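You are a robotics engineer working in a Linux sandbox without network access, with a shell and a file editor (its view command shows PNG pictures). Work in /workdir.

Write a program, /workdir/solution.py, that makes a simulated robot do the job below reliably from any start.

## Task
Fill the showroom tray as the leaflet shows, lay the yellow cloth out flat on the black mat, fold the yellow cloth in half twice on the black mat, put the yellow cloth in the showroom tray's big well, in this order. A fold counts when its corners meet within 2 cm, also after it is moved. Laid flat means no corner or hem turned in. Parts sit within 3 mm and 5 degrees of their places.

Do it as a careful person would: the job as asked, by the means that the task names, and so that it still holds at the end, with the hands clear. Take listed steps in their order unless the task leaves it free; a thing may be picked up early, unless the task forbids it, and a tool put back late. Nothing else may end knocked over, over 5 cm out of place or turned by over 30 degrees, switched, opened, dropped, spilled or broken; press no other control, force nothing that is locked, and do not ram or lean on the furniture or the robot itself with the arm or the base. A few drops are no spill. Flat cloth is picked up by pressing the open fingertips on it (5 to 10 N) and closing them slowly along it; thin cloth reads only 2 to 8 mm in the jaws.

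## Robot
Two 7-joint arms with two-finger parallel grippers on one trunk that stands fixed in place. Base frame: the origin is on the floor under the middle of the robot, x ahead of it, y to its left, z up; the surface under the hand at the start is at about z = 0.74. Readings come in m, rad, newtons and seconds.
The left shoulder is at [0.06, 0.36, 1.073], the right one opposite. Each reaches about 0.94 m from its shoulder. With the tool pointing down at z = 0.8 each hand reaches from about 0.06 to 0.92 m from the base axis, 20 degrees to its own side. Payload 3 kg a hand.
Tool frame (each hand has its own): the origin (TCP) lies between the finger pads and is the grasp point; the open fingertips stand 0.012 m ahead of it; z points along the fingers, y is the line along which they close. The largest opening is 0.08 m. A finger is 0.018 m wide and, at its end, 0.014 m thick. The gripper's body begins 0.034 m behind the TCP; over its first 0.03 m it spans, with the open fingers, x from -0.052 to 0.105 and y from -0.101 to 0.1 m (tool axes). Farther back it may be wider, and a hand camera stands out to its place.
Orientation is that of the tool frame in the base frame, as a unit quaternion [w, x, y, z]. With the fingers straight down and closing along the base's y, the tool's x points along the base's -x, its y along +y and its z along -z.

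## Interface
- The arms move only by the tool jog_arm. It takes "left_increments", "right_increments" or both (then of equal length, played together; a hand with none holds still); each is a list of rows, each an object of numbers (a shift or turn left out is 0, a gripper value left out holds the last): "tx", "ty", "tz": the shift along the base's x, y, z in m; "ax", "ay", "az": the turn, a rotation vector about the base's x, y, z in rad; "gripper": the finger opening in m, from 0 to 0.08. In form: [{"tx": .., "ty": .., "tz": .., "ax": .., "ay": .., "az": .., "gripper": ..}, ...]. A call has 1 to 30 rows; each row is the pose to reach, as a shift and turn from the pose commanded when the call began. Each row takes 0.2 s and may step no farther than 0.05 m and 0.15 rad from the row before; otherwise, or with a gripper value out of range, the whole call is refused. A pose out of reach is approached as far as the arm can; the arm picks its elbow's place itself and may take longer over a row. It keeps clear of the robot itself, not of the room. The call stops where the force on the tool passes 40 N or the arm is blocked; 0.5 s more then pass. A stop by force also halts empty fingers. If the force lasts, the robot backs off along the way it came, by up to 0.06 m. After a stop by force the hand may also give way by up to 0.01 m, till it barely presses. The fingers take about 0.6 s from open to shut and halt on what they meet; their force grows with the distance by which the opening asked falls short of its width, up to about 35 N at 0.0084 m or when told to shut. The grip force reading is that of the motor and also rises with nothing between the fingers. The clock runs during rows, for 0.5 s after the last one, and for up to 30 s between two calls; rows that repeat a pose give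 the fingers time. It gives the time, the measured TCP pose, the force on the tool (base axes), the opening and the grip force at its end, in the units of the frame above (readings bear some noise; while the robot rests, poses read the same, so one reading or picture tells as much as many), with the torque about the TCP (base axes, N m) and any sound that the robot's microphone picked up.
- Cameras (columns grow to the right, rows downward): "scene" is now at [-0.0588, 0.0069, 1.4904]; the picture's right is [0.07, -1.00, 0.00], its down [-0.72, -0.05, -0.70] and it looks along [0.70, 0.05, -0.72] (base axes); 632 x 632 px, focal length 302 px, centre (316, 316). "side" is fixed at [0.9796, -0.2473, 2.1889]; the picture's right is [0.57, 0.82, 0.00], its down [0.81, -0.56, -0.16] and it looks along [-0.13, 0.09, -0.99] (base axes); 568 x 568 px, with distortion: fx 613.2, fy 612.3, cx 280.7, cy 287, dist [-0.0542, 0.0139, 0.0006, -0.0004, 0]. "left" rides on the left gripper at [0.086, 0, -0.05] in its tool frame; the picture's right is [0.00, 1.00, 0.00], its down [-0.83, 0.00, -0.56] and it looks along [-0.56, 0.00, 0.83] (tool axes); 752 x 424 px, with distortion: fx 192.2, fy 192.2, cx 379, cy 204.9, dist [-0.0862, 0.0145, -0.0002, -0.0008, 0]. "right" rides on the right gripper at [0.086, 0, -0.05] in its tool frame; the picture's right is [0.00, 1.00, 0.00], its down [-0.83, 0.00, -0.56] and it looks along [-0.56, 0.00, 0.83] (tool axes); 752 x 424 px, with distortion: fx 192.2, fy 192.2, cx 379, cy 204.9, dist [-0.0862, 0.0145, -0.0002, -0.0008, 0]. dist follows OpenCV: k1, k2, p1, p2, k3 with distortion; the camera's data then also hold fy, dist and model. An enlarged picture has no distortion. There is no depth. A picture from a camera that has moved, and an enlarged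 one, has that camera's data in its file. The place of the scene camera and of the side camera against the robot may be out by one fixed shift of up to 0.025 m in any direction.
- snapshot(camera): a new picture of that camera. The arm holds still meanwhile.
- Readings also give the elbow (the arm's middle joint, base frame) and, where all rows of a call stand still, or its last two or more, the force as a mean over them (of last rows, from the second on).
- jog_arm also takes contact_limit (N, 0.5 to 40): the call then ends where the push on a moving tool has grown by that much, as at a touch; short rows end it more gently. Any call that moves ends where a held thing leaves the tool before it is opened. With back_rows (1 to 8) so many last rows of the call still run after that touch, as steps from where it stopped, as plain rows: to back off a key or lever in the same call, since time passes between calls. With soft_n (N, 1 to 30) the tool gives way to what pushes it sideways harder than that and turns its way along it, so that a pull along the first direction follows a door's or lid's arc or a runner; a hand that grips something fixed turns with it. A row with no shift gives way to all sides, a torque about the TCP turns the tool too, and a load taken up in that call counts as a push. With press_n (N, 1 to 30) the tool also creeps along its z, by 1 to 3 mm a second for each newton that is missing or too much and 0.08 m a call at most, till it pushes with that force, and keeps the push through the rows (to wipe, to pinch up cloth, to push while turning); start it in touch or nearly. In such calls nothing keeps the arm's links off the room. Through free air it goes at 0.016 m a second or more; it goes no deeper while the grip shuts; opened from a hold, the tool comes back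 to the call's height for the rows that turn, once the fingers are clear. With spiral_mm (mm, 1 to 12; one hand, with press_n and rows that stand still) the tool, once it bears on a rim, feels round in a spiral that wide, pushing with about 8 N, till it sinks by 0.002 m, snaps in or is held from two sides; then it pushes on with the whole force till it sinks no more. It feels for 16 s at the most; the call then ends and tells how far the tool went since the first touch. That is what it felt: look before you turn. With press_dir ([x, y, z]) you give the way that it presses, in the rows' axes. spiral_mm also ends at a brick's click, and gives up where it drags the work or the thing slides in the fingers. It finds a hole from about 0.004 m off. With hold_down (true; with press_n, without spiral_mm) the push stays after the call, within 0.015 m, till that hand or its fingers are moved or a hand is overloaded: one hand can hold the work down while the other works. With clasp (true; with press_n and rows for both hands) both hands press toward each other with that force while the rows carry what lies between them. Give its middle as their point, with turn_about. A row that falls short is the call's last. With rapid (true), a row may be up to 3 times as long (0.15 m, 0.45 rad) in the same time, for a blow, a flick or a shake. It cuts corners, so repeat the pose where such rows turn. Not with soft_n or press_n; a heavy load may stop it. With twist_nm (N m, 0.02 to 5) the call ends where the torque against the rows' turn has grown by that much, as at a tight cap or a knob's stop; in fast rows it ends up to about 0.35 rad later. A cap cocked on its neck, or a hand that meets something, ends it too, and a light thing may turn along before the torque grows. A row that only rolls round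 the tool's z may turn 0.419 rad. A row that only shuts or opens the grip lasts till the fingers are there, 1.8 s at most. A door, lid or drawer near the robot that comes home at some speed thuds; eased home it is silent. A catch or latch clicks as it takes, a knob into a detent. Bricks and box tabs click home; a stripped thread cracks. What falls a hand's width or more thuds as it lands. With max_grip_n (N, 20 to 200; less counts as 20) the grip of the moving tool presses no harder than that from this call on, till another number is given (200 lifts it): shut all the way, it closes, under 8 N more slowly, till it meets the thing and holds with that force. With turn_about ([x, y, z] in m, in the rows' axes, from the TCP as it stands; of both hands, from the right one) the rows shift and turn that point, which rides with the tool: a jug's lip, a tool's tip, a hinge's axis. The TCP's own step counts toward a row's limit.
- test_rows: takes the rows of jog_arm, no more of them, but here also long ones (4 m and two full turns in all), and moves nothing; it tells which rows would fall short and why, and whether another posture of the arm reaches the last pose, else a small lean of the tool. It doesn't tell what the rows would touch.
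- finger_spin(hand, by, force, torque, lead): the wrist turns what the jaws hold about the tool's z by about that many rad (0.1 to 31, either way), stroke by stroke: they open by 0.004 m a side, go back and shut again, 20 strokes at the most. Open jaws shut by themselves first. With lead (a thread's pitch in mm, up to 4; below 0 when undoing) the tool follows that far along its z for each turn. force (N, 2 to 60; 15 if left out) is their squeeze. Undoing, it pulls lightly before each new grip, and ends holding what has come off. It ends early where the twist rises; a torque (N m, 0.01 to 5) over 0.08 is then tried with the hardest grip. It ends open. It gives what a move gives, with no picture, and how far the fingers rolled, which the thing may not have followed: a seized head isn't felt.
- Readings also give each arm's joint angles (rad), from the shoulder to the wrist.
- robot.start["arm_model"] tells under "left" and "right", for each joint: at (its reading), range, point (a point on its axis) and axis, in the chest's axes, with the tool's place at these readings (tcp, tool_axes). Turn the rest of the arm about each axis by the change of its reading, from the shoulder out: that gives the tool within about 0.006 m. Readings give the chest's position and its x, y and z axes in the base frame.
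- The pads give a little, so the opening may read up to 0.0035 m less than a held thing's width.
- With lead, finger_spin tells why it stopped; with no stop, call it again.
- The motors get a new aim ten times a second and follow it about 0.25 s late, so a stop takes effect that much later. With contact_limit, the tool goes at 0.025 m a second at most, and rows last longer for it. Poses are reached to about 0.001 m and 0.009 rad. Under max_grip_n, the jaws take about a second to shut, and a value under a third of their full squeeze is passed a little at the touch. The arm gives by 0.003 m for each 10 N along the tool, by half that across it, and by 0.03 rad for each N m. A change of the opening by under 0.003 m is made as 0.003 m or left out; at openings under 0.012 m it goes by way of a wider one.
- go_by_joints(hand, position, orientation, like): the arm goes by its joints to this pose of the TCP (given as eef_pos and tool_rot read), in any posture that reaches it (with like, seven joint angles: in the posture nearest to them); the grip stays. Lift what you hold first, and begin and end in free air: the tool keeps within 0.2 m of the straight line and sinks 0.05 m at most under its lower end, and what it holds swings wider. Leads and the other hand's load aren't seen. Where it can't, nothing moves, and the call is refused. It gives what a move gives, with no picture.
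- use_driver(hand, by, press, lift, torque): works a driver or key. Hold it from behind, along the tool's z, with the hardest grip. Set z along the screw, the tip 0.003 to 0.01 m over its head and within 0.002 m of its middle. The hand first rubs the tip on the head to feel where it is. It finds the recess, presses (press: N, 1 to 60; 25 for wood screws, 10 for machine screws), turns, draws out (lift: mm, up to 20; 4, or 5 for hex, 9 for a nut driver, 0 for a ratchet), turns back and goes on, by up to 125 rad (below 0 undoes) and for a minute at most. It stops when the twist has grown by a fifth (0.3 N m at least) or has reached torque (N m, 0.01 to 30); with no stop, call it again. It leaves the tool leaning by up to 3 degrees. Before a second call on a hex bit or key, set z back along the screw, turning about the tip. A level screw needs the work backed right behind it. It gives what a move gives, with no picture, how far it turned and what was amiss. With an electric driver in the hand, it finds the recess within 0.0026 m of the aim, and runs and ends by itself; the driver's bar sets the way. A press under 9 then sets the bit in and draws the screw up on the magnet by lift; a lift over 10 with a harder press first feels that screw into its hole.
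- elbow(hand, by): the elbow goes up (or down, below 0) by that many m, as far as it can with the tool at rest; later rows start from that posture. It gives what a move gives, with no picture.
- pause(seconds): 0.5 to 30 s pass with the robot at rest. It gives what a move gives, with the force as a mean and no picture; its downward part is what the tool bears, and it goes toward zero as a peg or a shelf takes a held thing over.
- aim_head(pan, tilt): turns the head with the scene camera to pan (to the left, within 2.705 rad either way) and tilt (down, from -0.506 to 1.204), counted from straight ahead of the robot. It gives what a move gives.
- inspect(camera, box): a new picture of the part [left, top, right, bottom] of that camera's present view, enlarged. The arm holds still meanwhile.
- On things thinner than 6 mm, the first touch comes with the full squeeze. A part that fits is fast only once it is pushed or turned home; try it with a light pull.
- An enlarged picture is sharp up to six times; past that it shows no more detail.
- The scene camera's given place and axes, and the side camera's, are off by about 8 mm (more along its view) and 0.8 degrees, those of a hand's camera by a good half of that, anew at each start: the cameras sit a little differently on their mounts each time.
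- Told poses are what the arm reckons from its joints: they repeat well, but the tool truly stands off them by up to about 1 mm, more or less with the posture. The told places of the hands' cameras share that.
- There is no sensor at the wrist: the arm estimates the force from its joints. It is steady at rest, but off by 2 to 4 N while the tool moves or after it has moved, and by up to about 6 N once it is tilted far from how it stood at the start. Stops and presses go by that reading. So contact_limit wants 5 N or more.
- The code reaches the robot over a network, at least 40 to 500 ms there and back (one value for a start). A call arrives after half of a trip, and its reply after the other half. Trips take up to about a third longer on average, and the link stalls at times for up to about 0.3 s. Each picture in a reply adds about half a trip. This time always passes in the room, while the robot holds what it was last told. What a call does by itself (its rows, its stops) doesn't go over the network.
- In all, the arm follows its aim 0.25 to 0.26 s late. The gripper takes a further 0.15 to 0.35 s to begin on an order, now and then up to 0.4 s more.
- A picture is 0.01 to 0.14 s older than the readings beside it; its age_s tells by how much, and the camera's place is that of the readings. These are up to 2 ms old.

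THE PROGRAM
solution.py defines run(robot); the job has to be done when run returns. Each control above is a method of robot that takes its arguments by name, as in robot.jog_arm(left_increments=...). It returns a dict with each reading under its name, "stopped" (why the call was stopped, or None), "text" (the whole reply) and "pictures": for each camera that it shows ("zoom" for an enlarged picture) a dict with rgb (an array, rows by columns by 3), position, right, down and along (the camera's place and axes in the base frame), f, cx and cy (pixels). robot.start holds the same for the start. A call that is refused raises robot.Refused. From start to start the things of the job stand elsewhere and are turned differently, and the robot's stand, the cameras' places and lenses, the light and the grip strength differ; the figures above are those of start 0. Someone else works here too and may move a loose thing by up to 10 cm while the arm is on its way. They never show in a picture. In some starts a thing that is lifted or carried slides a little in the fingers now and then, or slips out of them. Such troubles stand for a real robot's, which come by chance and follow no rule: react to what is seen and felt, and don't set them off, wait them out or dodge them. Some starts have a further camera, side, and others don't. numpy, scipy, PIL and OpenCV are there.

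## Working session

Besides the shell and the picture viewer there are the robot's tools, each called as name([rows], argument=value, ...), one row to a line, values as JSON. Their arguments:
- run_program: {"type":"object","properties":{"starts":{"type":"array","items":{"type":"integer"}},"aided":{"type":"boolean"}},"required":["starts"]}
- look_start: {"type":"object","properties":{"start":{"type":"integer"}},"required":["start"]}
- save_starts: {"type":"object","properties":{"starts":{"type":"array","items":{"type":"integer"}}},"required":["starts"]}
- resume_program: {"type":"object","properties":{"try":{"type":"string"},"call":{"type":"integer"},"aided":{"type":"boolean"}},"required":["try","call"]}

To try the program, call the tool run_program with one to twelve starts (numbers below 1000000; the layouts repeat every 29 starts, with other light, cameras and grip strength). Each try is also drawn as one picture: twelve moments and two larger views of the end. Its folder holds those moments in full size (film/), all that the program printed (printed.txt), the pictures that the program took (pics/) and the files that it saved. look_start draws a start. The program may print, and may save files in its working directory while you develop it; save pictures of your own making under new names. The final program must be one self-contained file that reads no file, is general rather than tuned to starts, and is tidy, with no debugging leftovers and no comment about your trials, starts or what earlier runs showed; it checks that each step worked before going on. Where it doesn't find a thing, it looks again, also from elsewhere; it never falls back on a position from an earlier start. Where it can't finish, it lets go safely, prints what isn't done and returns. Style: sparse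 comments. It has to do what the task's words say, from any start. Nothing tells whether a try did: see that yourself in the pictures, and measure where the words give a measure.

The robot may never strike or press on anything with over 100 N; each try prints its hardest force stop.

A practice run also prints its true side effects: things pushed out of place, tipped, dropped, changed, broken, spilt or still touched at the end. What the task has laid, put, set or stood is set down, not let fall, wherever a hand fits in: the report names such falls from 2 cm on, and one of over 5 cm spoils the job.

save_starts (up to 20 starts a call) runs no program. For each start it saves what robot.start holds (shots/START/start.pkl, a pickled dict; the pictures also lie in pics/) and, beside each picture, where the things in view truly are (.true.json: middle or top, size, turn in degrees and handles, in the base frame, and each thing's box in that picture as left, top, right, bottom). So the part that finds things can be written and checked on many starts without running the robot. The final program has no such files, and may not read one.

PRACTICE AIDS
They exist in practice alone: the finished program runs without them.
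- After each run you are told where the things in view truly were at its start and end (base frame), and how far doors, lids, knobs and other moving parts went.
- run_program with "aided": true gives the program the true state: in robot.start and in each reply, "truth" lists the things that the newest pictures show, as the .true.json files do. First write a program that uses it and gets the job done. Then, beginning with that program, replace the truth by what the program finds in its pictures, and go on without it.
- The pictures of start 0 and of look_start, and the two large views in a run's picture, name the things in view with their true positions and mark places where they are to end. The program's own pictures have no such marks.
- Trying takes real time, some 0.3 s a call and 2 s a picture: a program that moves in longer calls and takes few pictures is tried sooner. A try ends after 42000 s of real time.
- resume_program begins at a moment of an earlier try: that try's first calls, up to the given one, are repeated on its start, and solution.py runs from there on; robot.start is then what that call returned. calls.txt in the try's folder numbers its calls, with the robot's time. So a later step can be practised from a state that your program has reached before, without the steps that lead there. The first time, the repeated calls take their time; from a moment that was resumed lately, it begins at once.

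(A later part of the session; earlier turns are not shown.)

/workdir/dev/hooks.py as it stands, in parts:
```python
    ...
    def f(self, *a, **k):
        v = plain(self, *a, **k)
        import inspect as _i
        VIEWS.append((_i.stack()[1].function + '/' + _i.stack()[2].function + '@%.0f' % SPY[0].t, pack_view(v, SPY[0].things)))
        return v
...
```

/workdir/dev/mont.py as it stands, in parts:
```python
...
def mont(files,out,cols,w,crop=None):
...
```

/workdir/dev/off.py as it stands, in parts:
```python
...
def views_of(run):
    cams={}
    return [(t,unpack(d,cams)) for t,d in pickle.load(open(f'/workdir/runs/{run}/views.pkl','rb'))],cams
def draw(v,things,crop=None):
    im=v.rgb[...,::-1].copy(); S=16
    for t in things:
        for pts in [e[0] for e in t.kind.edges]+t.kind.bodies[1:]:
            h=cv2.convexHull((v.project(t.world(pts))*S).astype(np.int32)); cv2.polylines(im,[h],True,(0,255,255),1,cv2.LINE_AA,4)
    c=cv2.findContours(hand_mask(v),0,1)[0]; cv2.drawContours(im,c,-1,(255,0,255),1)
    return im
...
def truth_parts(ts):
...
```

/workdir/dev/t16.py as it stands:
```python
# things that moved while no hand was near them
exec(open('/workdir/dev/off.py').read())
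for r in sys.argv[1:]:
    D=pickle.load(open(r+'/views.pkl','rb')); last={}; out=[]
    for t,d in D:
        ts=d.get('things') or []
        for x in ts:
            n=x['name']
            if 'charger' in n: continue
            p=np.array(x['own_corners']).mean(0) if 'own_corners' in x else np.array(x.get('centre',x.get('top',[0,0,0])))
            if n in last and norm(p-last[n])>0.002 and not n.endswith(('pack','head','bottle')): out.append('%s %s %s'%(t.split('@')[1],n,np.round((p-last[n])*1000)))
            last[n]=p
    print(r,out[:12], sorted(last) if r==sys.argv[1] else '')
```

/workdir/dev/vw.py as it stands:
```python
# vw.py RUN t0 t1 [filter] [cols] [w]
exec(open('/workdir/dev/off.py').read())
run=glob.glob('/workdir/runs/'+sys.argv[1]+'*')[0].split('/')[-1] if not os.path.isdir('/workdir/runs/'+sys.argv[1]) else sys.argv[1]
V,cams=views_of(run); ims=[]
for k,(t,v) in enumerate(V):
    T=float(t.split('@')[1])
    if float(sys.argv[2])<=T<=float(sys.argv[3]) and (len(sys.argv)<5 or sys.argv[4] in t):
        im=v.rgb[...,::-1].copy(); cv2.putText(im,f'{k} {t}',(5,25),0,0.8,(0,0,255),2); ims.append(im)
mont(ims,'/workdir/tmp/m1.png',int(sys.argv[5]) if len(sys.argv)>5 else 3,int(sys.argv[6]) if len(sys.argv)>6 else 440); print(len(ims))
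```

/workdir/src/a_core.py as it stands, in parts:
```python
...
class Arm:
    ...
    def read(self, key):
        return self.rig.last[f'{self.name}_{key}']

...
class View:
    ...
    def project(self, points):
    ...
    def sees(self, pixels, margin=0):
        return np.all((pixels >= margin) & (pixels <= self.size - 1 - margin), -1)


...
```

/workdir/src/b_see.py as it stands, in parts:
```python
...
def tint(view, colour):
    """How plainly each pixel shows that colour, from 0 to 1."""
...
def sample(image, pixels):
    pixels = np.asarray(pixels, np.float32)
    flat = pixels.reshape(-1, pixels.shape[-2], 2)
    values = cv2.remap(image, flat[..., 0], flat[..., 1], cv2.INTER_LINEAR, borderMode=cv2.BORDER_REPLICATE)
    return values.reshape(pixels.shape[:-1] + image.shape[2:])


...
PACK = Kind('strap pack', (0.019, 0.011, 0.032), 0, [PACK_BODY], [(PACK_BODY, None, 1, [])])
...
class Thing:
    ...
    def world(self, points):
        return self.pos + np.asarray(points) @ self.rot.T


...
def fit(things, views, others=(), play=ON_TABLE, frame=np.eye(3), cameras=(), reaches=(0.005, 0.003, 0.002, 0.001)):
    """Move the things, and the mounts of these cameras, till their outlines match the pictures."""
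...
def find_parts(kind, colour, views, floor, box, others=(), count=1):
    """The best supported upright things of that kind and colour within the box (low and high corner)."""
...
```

```bash
cd /workdir && for s in 89 80 62; do echo == $s; grep -v '^ *File\|^    [a-z]\|\^\^\|Traceback' runs/019_start$s/log.txt | cut -c1-210 | tail -$([ $s = 62 ] && echo 26 || echo 9); done; grep -h 'mat \|TRAY' runs/019*/log.txt; grep -h check runs/019_start73/log.txt | cut -c1-100
```

```text
== 89
282 MOVE right orange watch head [ 0.5858 -0.0015] yaw -2.8 pitch 0.0 -> [ 0.8197 -0.4053  0.7651  0.0024]
309   hand: shift [-1.3 -0.5  0.8] err [-1.5  0.1 -1.1] yaw 0 tilt 0/0 s0.58 w 0.0316 TRUE slide [0. 0. 0.]
313   lowered orange watch head [-0.      0.0001 -0.0002] [0.7, -1.5, -0.1]
316   down: [0.3 0.8] err [-0.6  0.8  0.4] yaw -1 tilt 0/0 s0.68 true-goal [ 0.3 -0.7 -0.4] -90.0
316 MOVE right red strap pack [ 0.7537 -0.0263] yaw -0.3 pitch 0.2 -> [ 0.6327 -0.3897  0.7999  0.    ]
   [329.9] stopped in row 9 (right hand): the held thing left the tool; the commanded pose is now the measured one
330   carry failed red strap pack 0.0313 stopped in row 9 (right hand): the held thing left the tool; the commanded pose is now the measured one
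    Filler(room).fill()
<run_path>.Trouble: not found: red strap pack
== 80
   [358.4] stops so far: 2
   [360.1] the right wrist leant on something, up to 33 N | hardest press of base, trunk or arm so far: 31 N | stops so far: 2
   [363.2] the right wrist leant on something, up to 37 N | hardest press of base, trunk or arm so far: 37 N | stops so far: 2
   [366.2] hardest press of base, trunk or arm so far: 37 N | stops so far: 2
   [368.6] hardest press of base, trunk or arm so far: 37 N | stops so far: 2
   [370.9] hardest press of base, trunk or arm so far: 37 N | stops so far: 2
   [373.6] hardest press of base, trunk or arm so far: 37 N | stops so far: 2
    Filler(room).fill()
<run_path>.Trouble: not found: green strap pack
== 62
   [336.0] stops so far: 2
   [337.1] stops so far: 2 | stopped in row 2 (right hand): the force on the tool changed by as much as was asked; the commanded pose now lies on the row's line, as far along as the tool got
337   lowered red watch head [0.0002 0.0035 0.0069] [-1.6, 4.4, -0.8]
   [337.9] stops so far: 2
   [338.8] stops so far: 2
   [340.2] stops so far: 2 | stopped in row 4 (right hand): the force on the tool changed by as much as was asked; the commanded pose now lies on the row's line, as far along as the tool got
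340   lowered red watch head [0.0027 0.0023 0.0084] [1.8, 3.7, -4.2]
   [341.0] stops so far: 2
   [342.1] stops so far: 2 | stopped in row 2 (right hand): the force on the tool changed by as much as was asked; the commanded pose now lies on the row's line, as far along as the tool got
342   lowered red watch head [0.0004 0.0052 0.0106] [-1.2, 2.2, -0.5]
   [342.8] stops so far: 2
   [343.8] stops so far: 2
   [344.9] stops so far: 2 | stopped in row 3 (right hand): the force on the tool changed by as much as was asked; the commanded pose now lies on the row's line, as far along as the tool got
345   lowered red watch head [ 0.0005 -0.0003  0.0047] [-0.4, 1.9, 0.0]
   [345.7] stops so far: 2
   [352.2] stops so far: 2
352   hand: shift [-0.9 -0.1  0.7] err [ 0.1  0.5 -0.8] yaw 1 tilt 0/0 s0.83 w 0.0379 TRUE slide [-1. -0. -0.]
   [353.5] stops so far: 2
   [355.0] stops so far: 2
355   lowered red watch head [-0.0001  0.      0.0002] [-0.3, 1.6, 2.6]
   [356.3] stops so far: 2
   [357.9] stops so far: 2
358   down: [0.2 0.3] err [0.4 0.9 0.4] yaw 1 tilt 0/0 s0.85 true-goal [-0.3 -1.  -0.4] -14.0
   [361.1] stops so far: 2
    Filler(room).fill()
<run_path>.Trouble: the tray was lost from sight
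mat [0.7284 0.2414 0.7419] 0.0039463091244818825 0.9648802
312   TRAY seen-old [  9.  -55.4   0. ] yaw -0.1769 0.0074 s0.80 seen-true [ 0.1 -1.5 -0.1]
mat [0.7263 0.2424 0.7423] 0.005926815537098896 0.969697
399   TRAY seen-old [0.  0.3 0. ] yaw 0.0109 0.0093 s0.73 seen-true [-0.4  0.2  0.3]
422   TRAY seen-old [0.5 0.6 0. ] yaw 0.0107 0.0093 s0.75 seen-true [0.  0.5 0.3]
463   TRAY seen-old [0.3 0.4 0. ] yaw 0.0102 0.0093 s0.73 seen-true [-0.1  0.3  0.3]
508   TRAY seen-old [0.3 0.7 0. ] yaw 0.0086 0.0093 s0.72 seen-true [-0.2  0.6  0.3]
530   TRAY seen-old [ 0.3 -0.3  0. ] yaw 0.0101 0.0093 s0.73 seen-true [-0.1 -0.5  0.3]
mat [0.7295 0.3394 0.7422] -0.0014283364239406294 0.96519077
370   TRAY seen-old [ 0.9 -0.8  0. ] yaw 0.0018 0.001 s0.72 seen-true [ 1.4 -1.2  0.2]
395   TRAY seen-old [ 0.8 -0.5  0. ] yaw 0.002 0.001 s0.63 seen-true [ 1.3 -0.9  0.2]
473   TRAY seen-old [ 0.5  0.1 -0. ] yaw 0.0011 0.001 s0.62 seen-true [ 1.  -0.3  0.2]
606   TRAY seen-old [ 0.1 -0.2  0. ] yaw 0.0019 0.001 s0.62 seen-true [ 0.7 -0.6  0.2]
mat [0.7292 0.2405 0.742 ] 0.002572668487292827 0.9310101
mat [0.7776 0.2413 0.7419] 0.0013114426049056333 0.9671279
610   check red strap pack [1.  1.5] err [0.3 0.1 0.2] yaw -179 tilt 0/0 s0.63
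610   check orange strap pack [0.4 1.6] err [ 1.3 -0.6  0.2] yaw 178 tilt 0/0 s0.48
610   check purple strap pack [1.4 1.9] err [ 0.6 -0.   0.2] yaw 2 tilt 0/0 s0.88
610   check green strap pack [1.2 2.4] err [ 0.8 -0.5  0.2] yaw -178 tilt 0/0 s0.87
610   check red watch head [0.6 6.2] err [-0.8 -0.6  0.7] yaw 7 tilt 0/0 s0.34
610   check purple watch head [0.5 0.1] err [ 0.1 -0.1  0.7] yaw -1 tilt 0/0 s0.50
610   check green watch head [0.5 0.9] err [ 0.  -0.4  0.7] yaw -1 tilt 0/0 s0.53
610   check charger [1. 0.] err [-0.4 -0.2  0.7] yaw 0 tilt 0/0 s0.76
610   check charger [0.8 0. ] err [-0.2 -1.6  0.7] yaw 0 tilt 0/0 s0.73
610   check charger [0.8 0. ] err [-0.2 -0.3  0.7] yaw 0 tilt 0/0 s0.73
610   check charger [0.5 0. ] err [-0.2 -0.6  0.7] yaw 0 tilt 0/0 s0.77
610   check bottle [0.9 0. ] err [ 0.6 -0.3  0.2] yaw 0 tilt 0/0 s0.82
610   check orange watch head [2.1 0.3] err [-0.7  0.4  0.7] yaw 0 tilt 0/0 s0.39
```

View /workdir/runs/019_start62/film.png

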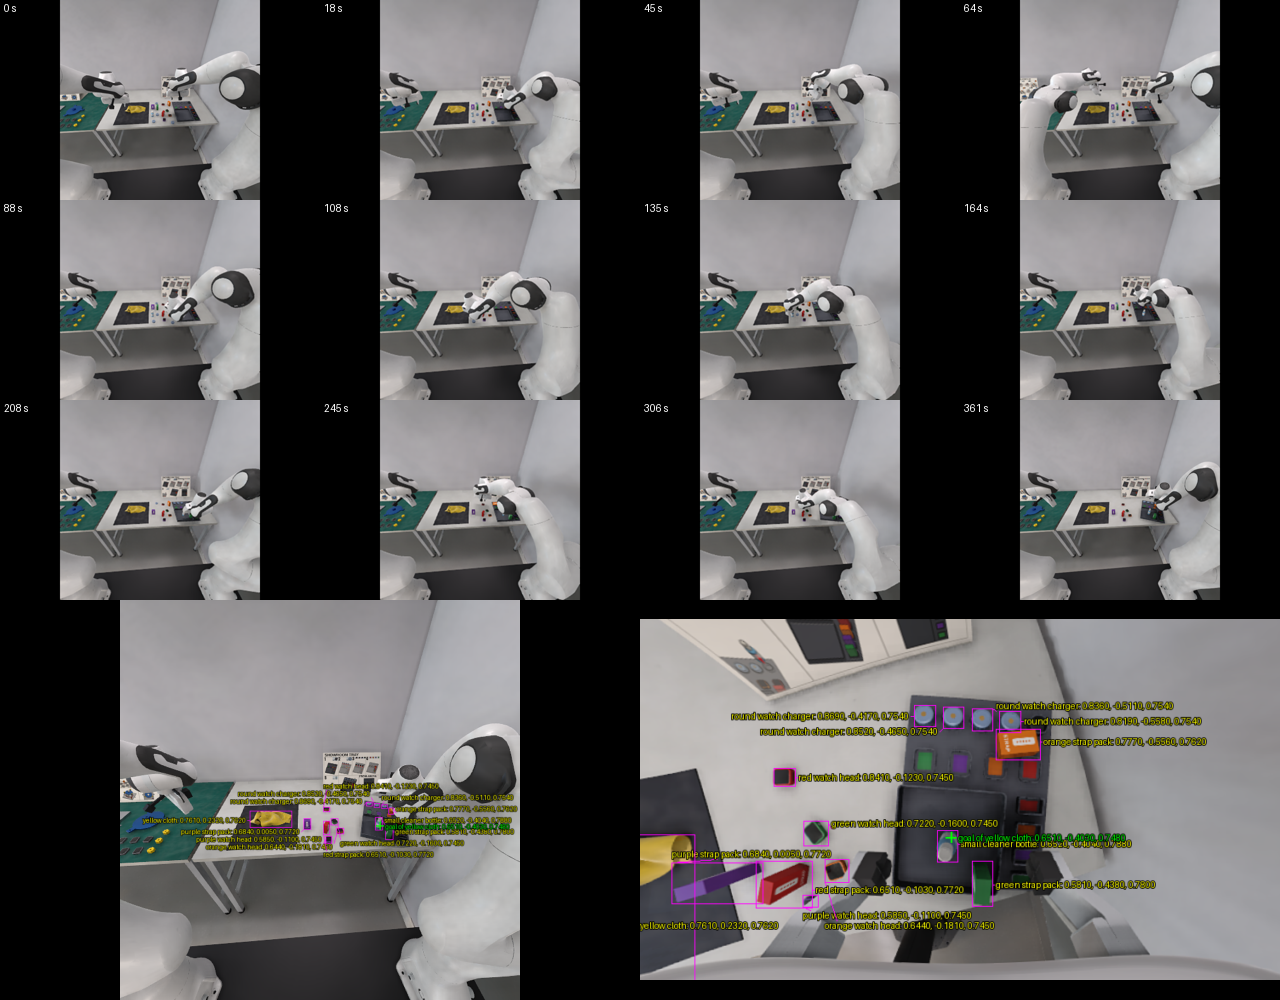

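```bash
cd /workdir && grep -v '^   \[[0-9.]*\] stops so far: [0-9]$' runs/019_start62/log.txt | cut -c1-250 | awk '$1>=225 || /\[2[3-9]|\[3[01]/' | grep -v '^[a-zA-Z]' | head -34; echo == 80; cut -c1-250 runs/019_start80/log.txt | grep -A12 -B2 'MOVE.*green strap' | tail -22
```

```text
   [51.1] the right wrist leant on something, up to 22 N | stops so far: 1 | stopped in row 4 (right hand): the arm was blocked; the commanded pose is now the measured one
   [52.0] the right wrist leant on something, up to 27 N | stops so far: 2 | stopped in row 2 (right hand): the arm was blocked (hand on something outside); the commanded pose is now the measured one
   [56.0] the right wrist leant on something, up to 8 N | stops so far: 2
   [212.4] stops so far: 2 | stopped in row 8 (right hand): the force on the tool changed by as much as was asked; the commanded pose now lies on the row's line, as far along as the tool got
232   hand: shift [ 0.3 -0.7 -0.8] err [ 0.1  0.3 -1. ] yaw 0 tilt 0/2 s0.63 w 0.0325 TRUE slide [0. 0. 2.]
234   lowered charger [ 0.     -0.0008  0.001 ] [-2.4, 0.8, 3.1]
237   down: [0.8 0. ] err [0.4 0.8 0.4] yaw 0 tilt 0/0 s0.78 true-goal [-0.7 -1.5 -0.4] 156.0
254 MOVE right red watch head [ 0.8435 -0.1215] yaw -0.2 pitch 0.35 -> [ 0.771  -0.4649  0.7675 -1.5634]
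275   hand: shift [-0.9 -0.3  0. ] err [-0.4  1.  -0.7] yaw -0 tilt 1/1 s0.61 w 0.0379 TRUE slide [ 1. -0.  0.]
   [277.3] stops so far: 2 | stopped in row 3 (right hand): the force on the tool changed by as much as was asked; the commanded pose now lies on the row's line, as far along as the tool got
277   lowered red watch head [0.0001 0.0024 0.0043] [-2.5, 4.3, 0.4]
   [280.4] stops so far: 2 | stopped in row 4 (right hand): the force on the tool changed by as much as was asked; the commanded pose now lies on the row's line, as far along as the tool got
280   lowered red watch head [0.0003 0.0036 0.0055] [-1.2, 5.0, -0.4]
   [283.6] stops so far: 2 | stopped in row 4 (right hand): the force on the tool changed by as much as was asked; the commanded pose now lies on the row's line, as far along as the tool got
284   lowered red watch head [-0.0004  0.      0.0038] [-1.5, 1.9, -0.7]
   [287.0] stops so far: 2 | stopped in row 4 (right hand): the force on the tool changed by as much as was asked; the commanded pose now lies on the row's line, as far along as the tool got
287   lowered red watch head [0.0011 0.0016 0.0041] [-1.7, 5.5, -0.5]
   [290.2] stops so far: 2 | stopped in row 4 (right hand): the force on the tool changed by as much as was asked; the commanded pose now lies on the row's line, as far along as the tool got
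290   lowered red watch head [0.0005 0.0012 0.004 ] [0.4, 4.3, -0.1]
   [293.4] stops so far: 2 | stopped in row 4 (right hand): the force on the tool changed by as much as was asked; the commanded pose now lies on the row's line, as far along as the tool got
293   lowered red watch head [0.0001 0.0017 0.0038] [-1.5, 6.4, 0.4]
   [296.7] stops so far: 2 | stopped in row 4 (right hand): the force on the tool changed by as much as was asked; the commanded pose now lies on the row's line, as far along as the tool got
297   lowered red watch head [ 0.0006 -0.0009  0.0041] [-0.1, 1.0, 1.2]
303   hand: shift [-0.9 -0.1  0.1] err [-0.1  0.6 -0.7] yaw -1 tilt 0/1 s0.77 w 0.0379 TRUE slide [-1. -0.  0.]
306   lowered red watch head [-0.0006 -0.0001  0.0002] [-0.1, 0.5, -0.1]
310   down: [1.2 0.4] err [0.  0.8 0.4] yaw -0 tilt 0/0 s0.85 true-goal [-1.2 -0.8 -0.4] -13.0
312   TRAY seen-old [  9.  -55.4   0. ] yaw -0.1769 0.0074 s0.80 seen-true [ 0.1 -1.5 -0.1]
312 MOVE right red watch head [ 0.841  -0.1222] yaw -0.2 pitch 0.35 -> [ 0.754  -0.5425  0.7675 -1.7477]
328   hand: shift [-0.6 -0.2 -0.2] err [-0.3  0.5 -0.1] yaw 0 tilt 0/0 s0.79 w 0.0379 TRUE slide [1. 0. 0.]
   [329.7] stops so far: 2 | stopped in row 2 (right hand): the force on the tool changed by as much as was asked; the commanded pose now lies on the row's line, as far along as the tool got
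330   lowered red watch head [0.001  0.0026 0.0116] [-1.0, 5.5, -0.6]
   [331.8] stops so far: 2 | stopped in row 2 (right hand): the force on the tool changed by as much as was asked; the commanded pose now lies on the row's line, as far along as the tool got
332   lowered red watch head [0.0014 0.0047 0.0117] [-0.9, 4.7, -0.5]
   [335.2] stops so far: 2 | stopped in row 5 (right hand): the force on the tool changed by as much as was asked; the commanded pose now lies on the row's line, as far along as the tool got
== 80
   [329.5] stops so far: 2
330   down: [0.8 0.2] err [-0.6  0.4  0.5] yaw -0 tilt 0/0 s0.71 true-goal [ 0.1 -1.  -0.5] -89.0
330 MOVE right green strap pack [0.5222 0.0864] yaw -4.0 pitch 0.0 -> [ 0.5748 -0.4718  0.8    -4.706 ]
   [335.1] stops so far: 2
   [338.3] stops so far: 2
338   gone 0.21199559
   [339.6] stops so far: 2
   [342.9] stops so far: 2
   [345.2] stops so far: 2
   [347.4] stops so far: 2
   [348.9] stops so far: 2
   [350.6] stops so far: 2
   [353.2] stops so far: 2
   [355.9] stops so far: 2
   [358.4] stops so far: 2
```

```bash
cd /workdir && grep -v '^   \[[0-9.]*\] stops so far: [0-9]$' runs/019_start62/log.txt | cut -c1-250 | sed -n '1,12p;/^1[89][0-9] MOVE/,/^232/p'; echo == 80;  grep -v '^   \[[0-9.]*\] stops so far: [0-9]$' runs/019_start80/log.txt | cut -c1-250 | grep 'leant\|blocked' | head -5; python3 dev/t16.py runs/019_start62 | cut -c1-300; grep -n '' runs/019_start62/calls.txt | sed -n '32,42p' | cut -c1-200; python3 dev/vw.py 019_start80 336 360 '' 3 500
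```

```text
tray [ 0.6381 -0.3351  0.7479] 0.007423623404308953 0.98562974 [ 3.7353 -1.6158  8.7431 -5.2611  2.2352 -1.3868] 29.0
leaflet (array([ 0.9952, -0.3324,  0.7399]), array([-0.869 , -0.0064,  0.4947])) 32.7
   [51.1] the right wrist leant on something, up to 22 N | stops so far: 1 | stopped in row 4 (right hand): the arm was blocked; the commanded pose is now the measured one
   [52.0] the right wrist leant on something, up to 27 N | stops so far: 2 | stopped in row 2 (right hand): the arm was blocked (hand on something outside); the commanded pose is now the measured one
   [56.0] the right wrist leant on something, up to 8 N | stops so far: 2
missing [(<<run_path>.Kind object at 0x7fbc13568440>, 'orange')] 67.8
mounts [  2.8313  -5.2416   4.6979   3.9454  -4.6603 -12.9053] [ 2.911  -2.5502 13.8489 13.1217  8.4818 -8.1492] 82.9
mat [0.7284 0.2414 0.7419] 0.0039463091244818825 0.9648802
83 MOVE right charger [ 0.5442 -0.1944] yaw -0.8 pitch 0.2 -> [ 0.8468 -0.2726  0.7674 -0.778 ]
99   hand: shift [-1.2  0.3  1.6] err [-0.1  1.4 -2.2] yaw 0 tilt 0/0 s0.66 w 0.0327 TRUE slide [-1. -1.  0.]
102   lowered charger [-0.0002 -0.0005 -0.0005] [0.0, 1.4, 1.5]
104   down: [1. 0.] err [ 0.2 -0.2 -0.6] yaw 0 tilt 0/0 s0.75 true-goal [ 0.4 -0.5  0.6] -92.0
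195 MOVE right green strap pack [ 0.76   -0.0431] yaw -0.1 pitch 0.2 -> [ 0.5835 -0.3905  0.7999 -0.    ]
208   hand: shift [ 0.7  0.2 -0. ] err [ 1.4  0.5 -0.5] yaw 0 tilt 0/0 s0.79 w 0.0215 TRUE slide [-1. -1.  1.]
   [212.4] stops so far: 2 | stopped in row 8 (right hand): the force on the tool changed by as much as was asked; the commanded pose now lies on the row's line, as far along as the tool got
212   lowered green strap pack [-0.0004  0.0004  0.0001] [0.4, 0.3, 0.4]
215   down: [0.5 0.4] err [ 0.4  1.1 -0.1] yaw -180 tilt 0/0 s0.85 true-goal [-0.5 -0.5  0.1] -180.0
215 MOVE right charger [ 0.8712 -0.0361] yaw -0.0 pitch 0.65 -> [ 0.8476 -0.4195  0.7689 -1.3016]
232   hand: shift [ 0.3 -0.7 -0.8] err [ 0.1  0.3 -1. ] yaw 0 tilt 0/2 s0.63 w 0.0325 TRUE slide [0. 0. 2.]
== 80
   [55.0] the right wrist leant on something, up to 20 N | stops so far: 1 | stopped in row 4 (right hand): the arm was blocked; the commanded pose is now the measured one
   [56.0] the right wrist leant on something, up to 39 N | stops so far: 2 | stopped in row 2 (right hand): the arm was blocked; the commanded pose is now the measured one
   [59.2] the right wrist leant on something, up to 4 N | stops so far: 2
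   [360.1] the right wrist leant on something, up to 33 N | hardest press of base, trunk or arm so far: 31 N | stops so far: 2
   [363.2] the right wrist leant on something, up to 37 N | hardest press of base, trunk or arm so far: 37 N | stops so far: 2
runs/019_start62 ["275 showroom tray's big well [  7. -52.   0.]", "303 showroom tray's big well [ 2. -2.  0.]", "328 showroom tray's big well [ 22. -41.   0.]", "352 showroom tray's big well [-18.  27.   0.]"] ['black mat', 'green strap pack', 'green watch head', 'orange strap pack', 'orange watch 
32:32 40.2 s jog_arm
33:33 40.2 s inspect
34:34 44.8 s jog_arm
35:35 44.8 s inspect
36:36 47.2 s jog_arm
37:37 47.2 s inspect
38:38 49.4 s jog_arm
39:39 49.5 s inspect
40:40 51.1 s jog_arm
41:41 52.0 s jog_arm
42:42 56.0 s jog_arm
11
```

View /workdir/tmp/m1.png

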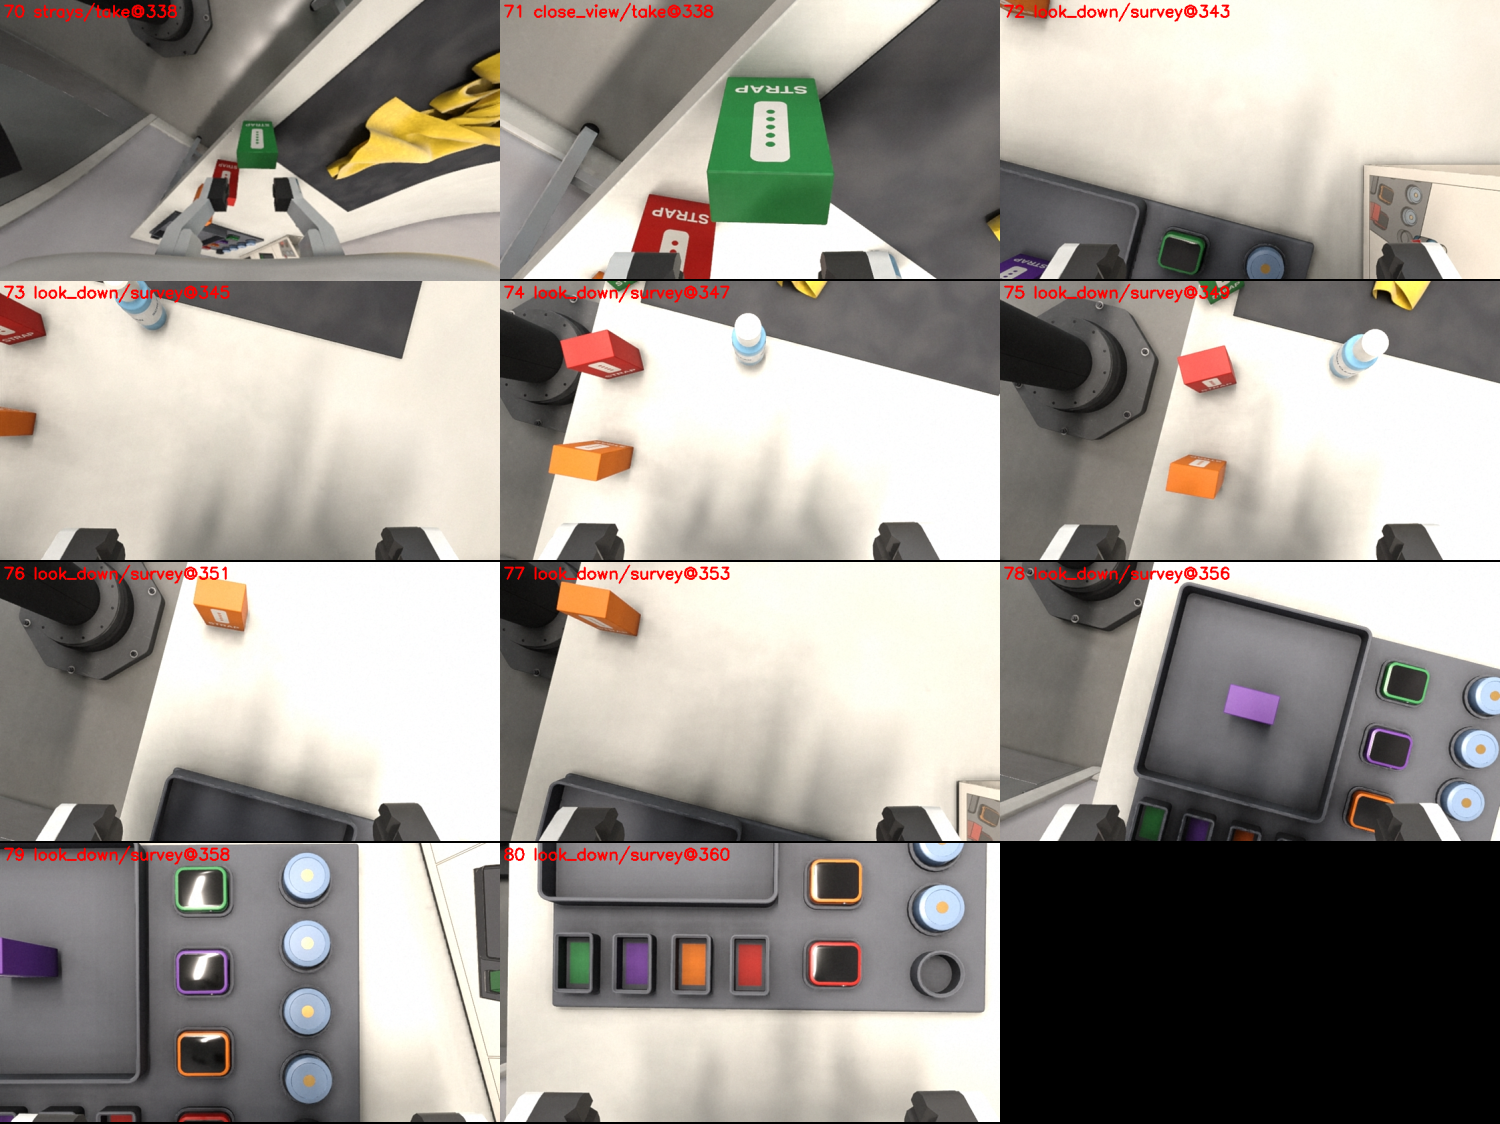

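```bash
cd /workdir && cat > dev/t21.py <<'E'
exec(open('/workdir/dev/off.py').read())
V,cams=views_of('019_start62'); ims=[]
sv=[v for t,v in V if 'survey' in t and v.camera.name=='right'][:9]
cams['right'].mount,cams['right'].gain=sv[0].saved
P=truth_parts(true_things(62)); p=[q for q in P if q.kind is PACK and q.colour=='orange'][0]
for v in sv:
    px=v.project(p.pos)
    if v.sees(px):
        q=copy.copy(p); fit([q],[v],[x for x in P if x is not p]); print(q.support,(q.pos-p.pos)*1000, v.hands['right'][0])
        x,y=px.astype(int); c=lambda im:cv2.copyMakeBorder(im,100,100,100,100,0)[y:y+200,x:x+200]
        ims.append(np.vstack([c(draw(v,[p])),c(cv2.cvtColor((tint(v,'orange')*255).astype(np.uint8),cv2.COLOR_GRAY2BGR))]))
        print(cv2.cvtColor((v.rgb[y,x]*v.camera.gain/255).astype(np.float32)[None,None],cv2.COLOR_RGB2HSV), [round(float(sample(ch,v.project(p.world([[0,0,0.032]])))[0]),2) for ch in v.tints['hsv']])
mont(ims,'tmp/m1.png',6,250)
print([(f.pos,f.support) for f in find_parts(PACK,'orange',sv[:5],lambda xy:0.74+0*xy[...,0],np.array([[0.5,-0.235],[0.94,0.09]]))])
E
python3 dev/t21.py
```

```text
0.81984055 [-0.0258  1.2952  0.0001] [ 0.8074 -0.2059  0.951 ]
[[[24.355   0.7324  0.962 ]]] [24.24, 0.73, 0.97]
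0.8101266 [0.1138 2.3544 0.0001] [ 0.6185 -0.206   0.9502]
[[[27.4019  0.8057  0.9314]]] [26.6, 0.69, 0.97]
0.8148148 [0.1915 1.9141 0.0003] [ 0.7176 -0.1763  0.9503]
[[[28.0444  0.8481  0.8474]]] [26.11, 0.82, 0.75]
0.75 [-1.6516  3.1289  0.    ] [ 0.6497 -0.3752  0.9494]
[[[25.9103  0.8307  0.6413]]] [25.71, 0.84, 0.65]
[]
```

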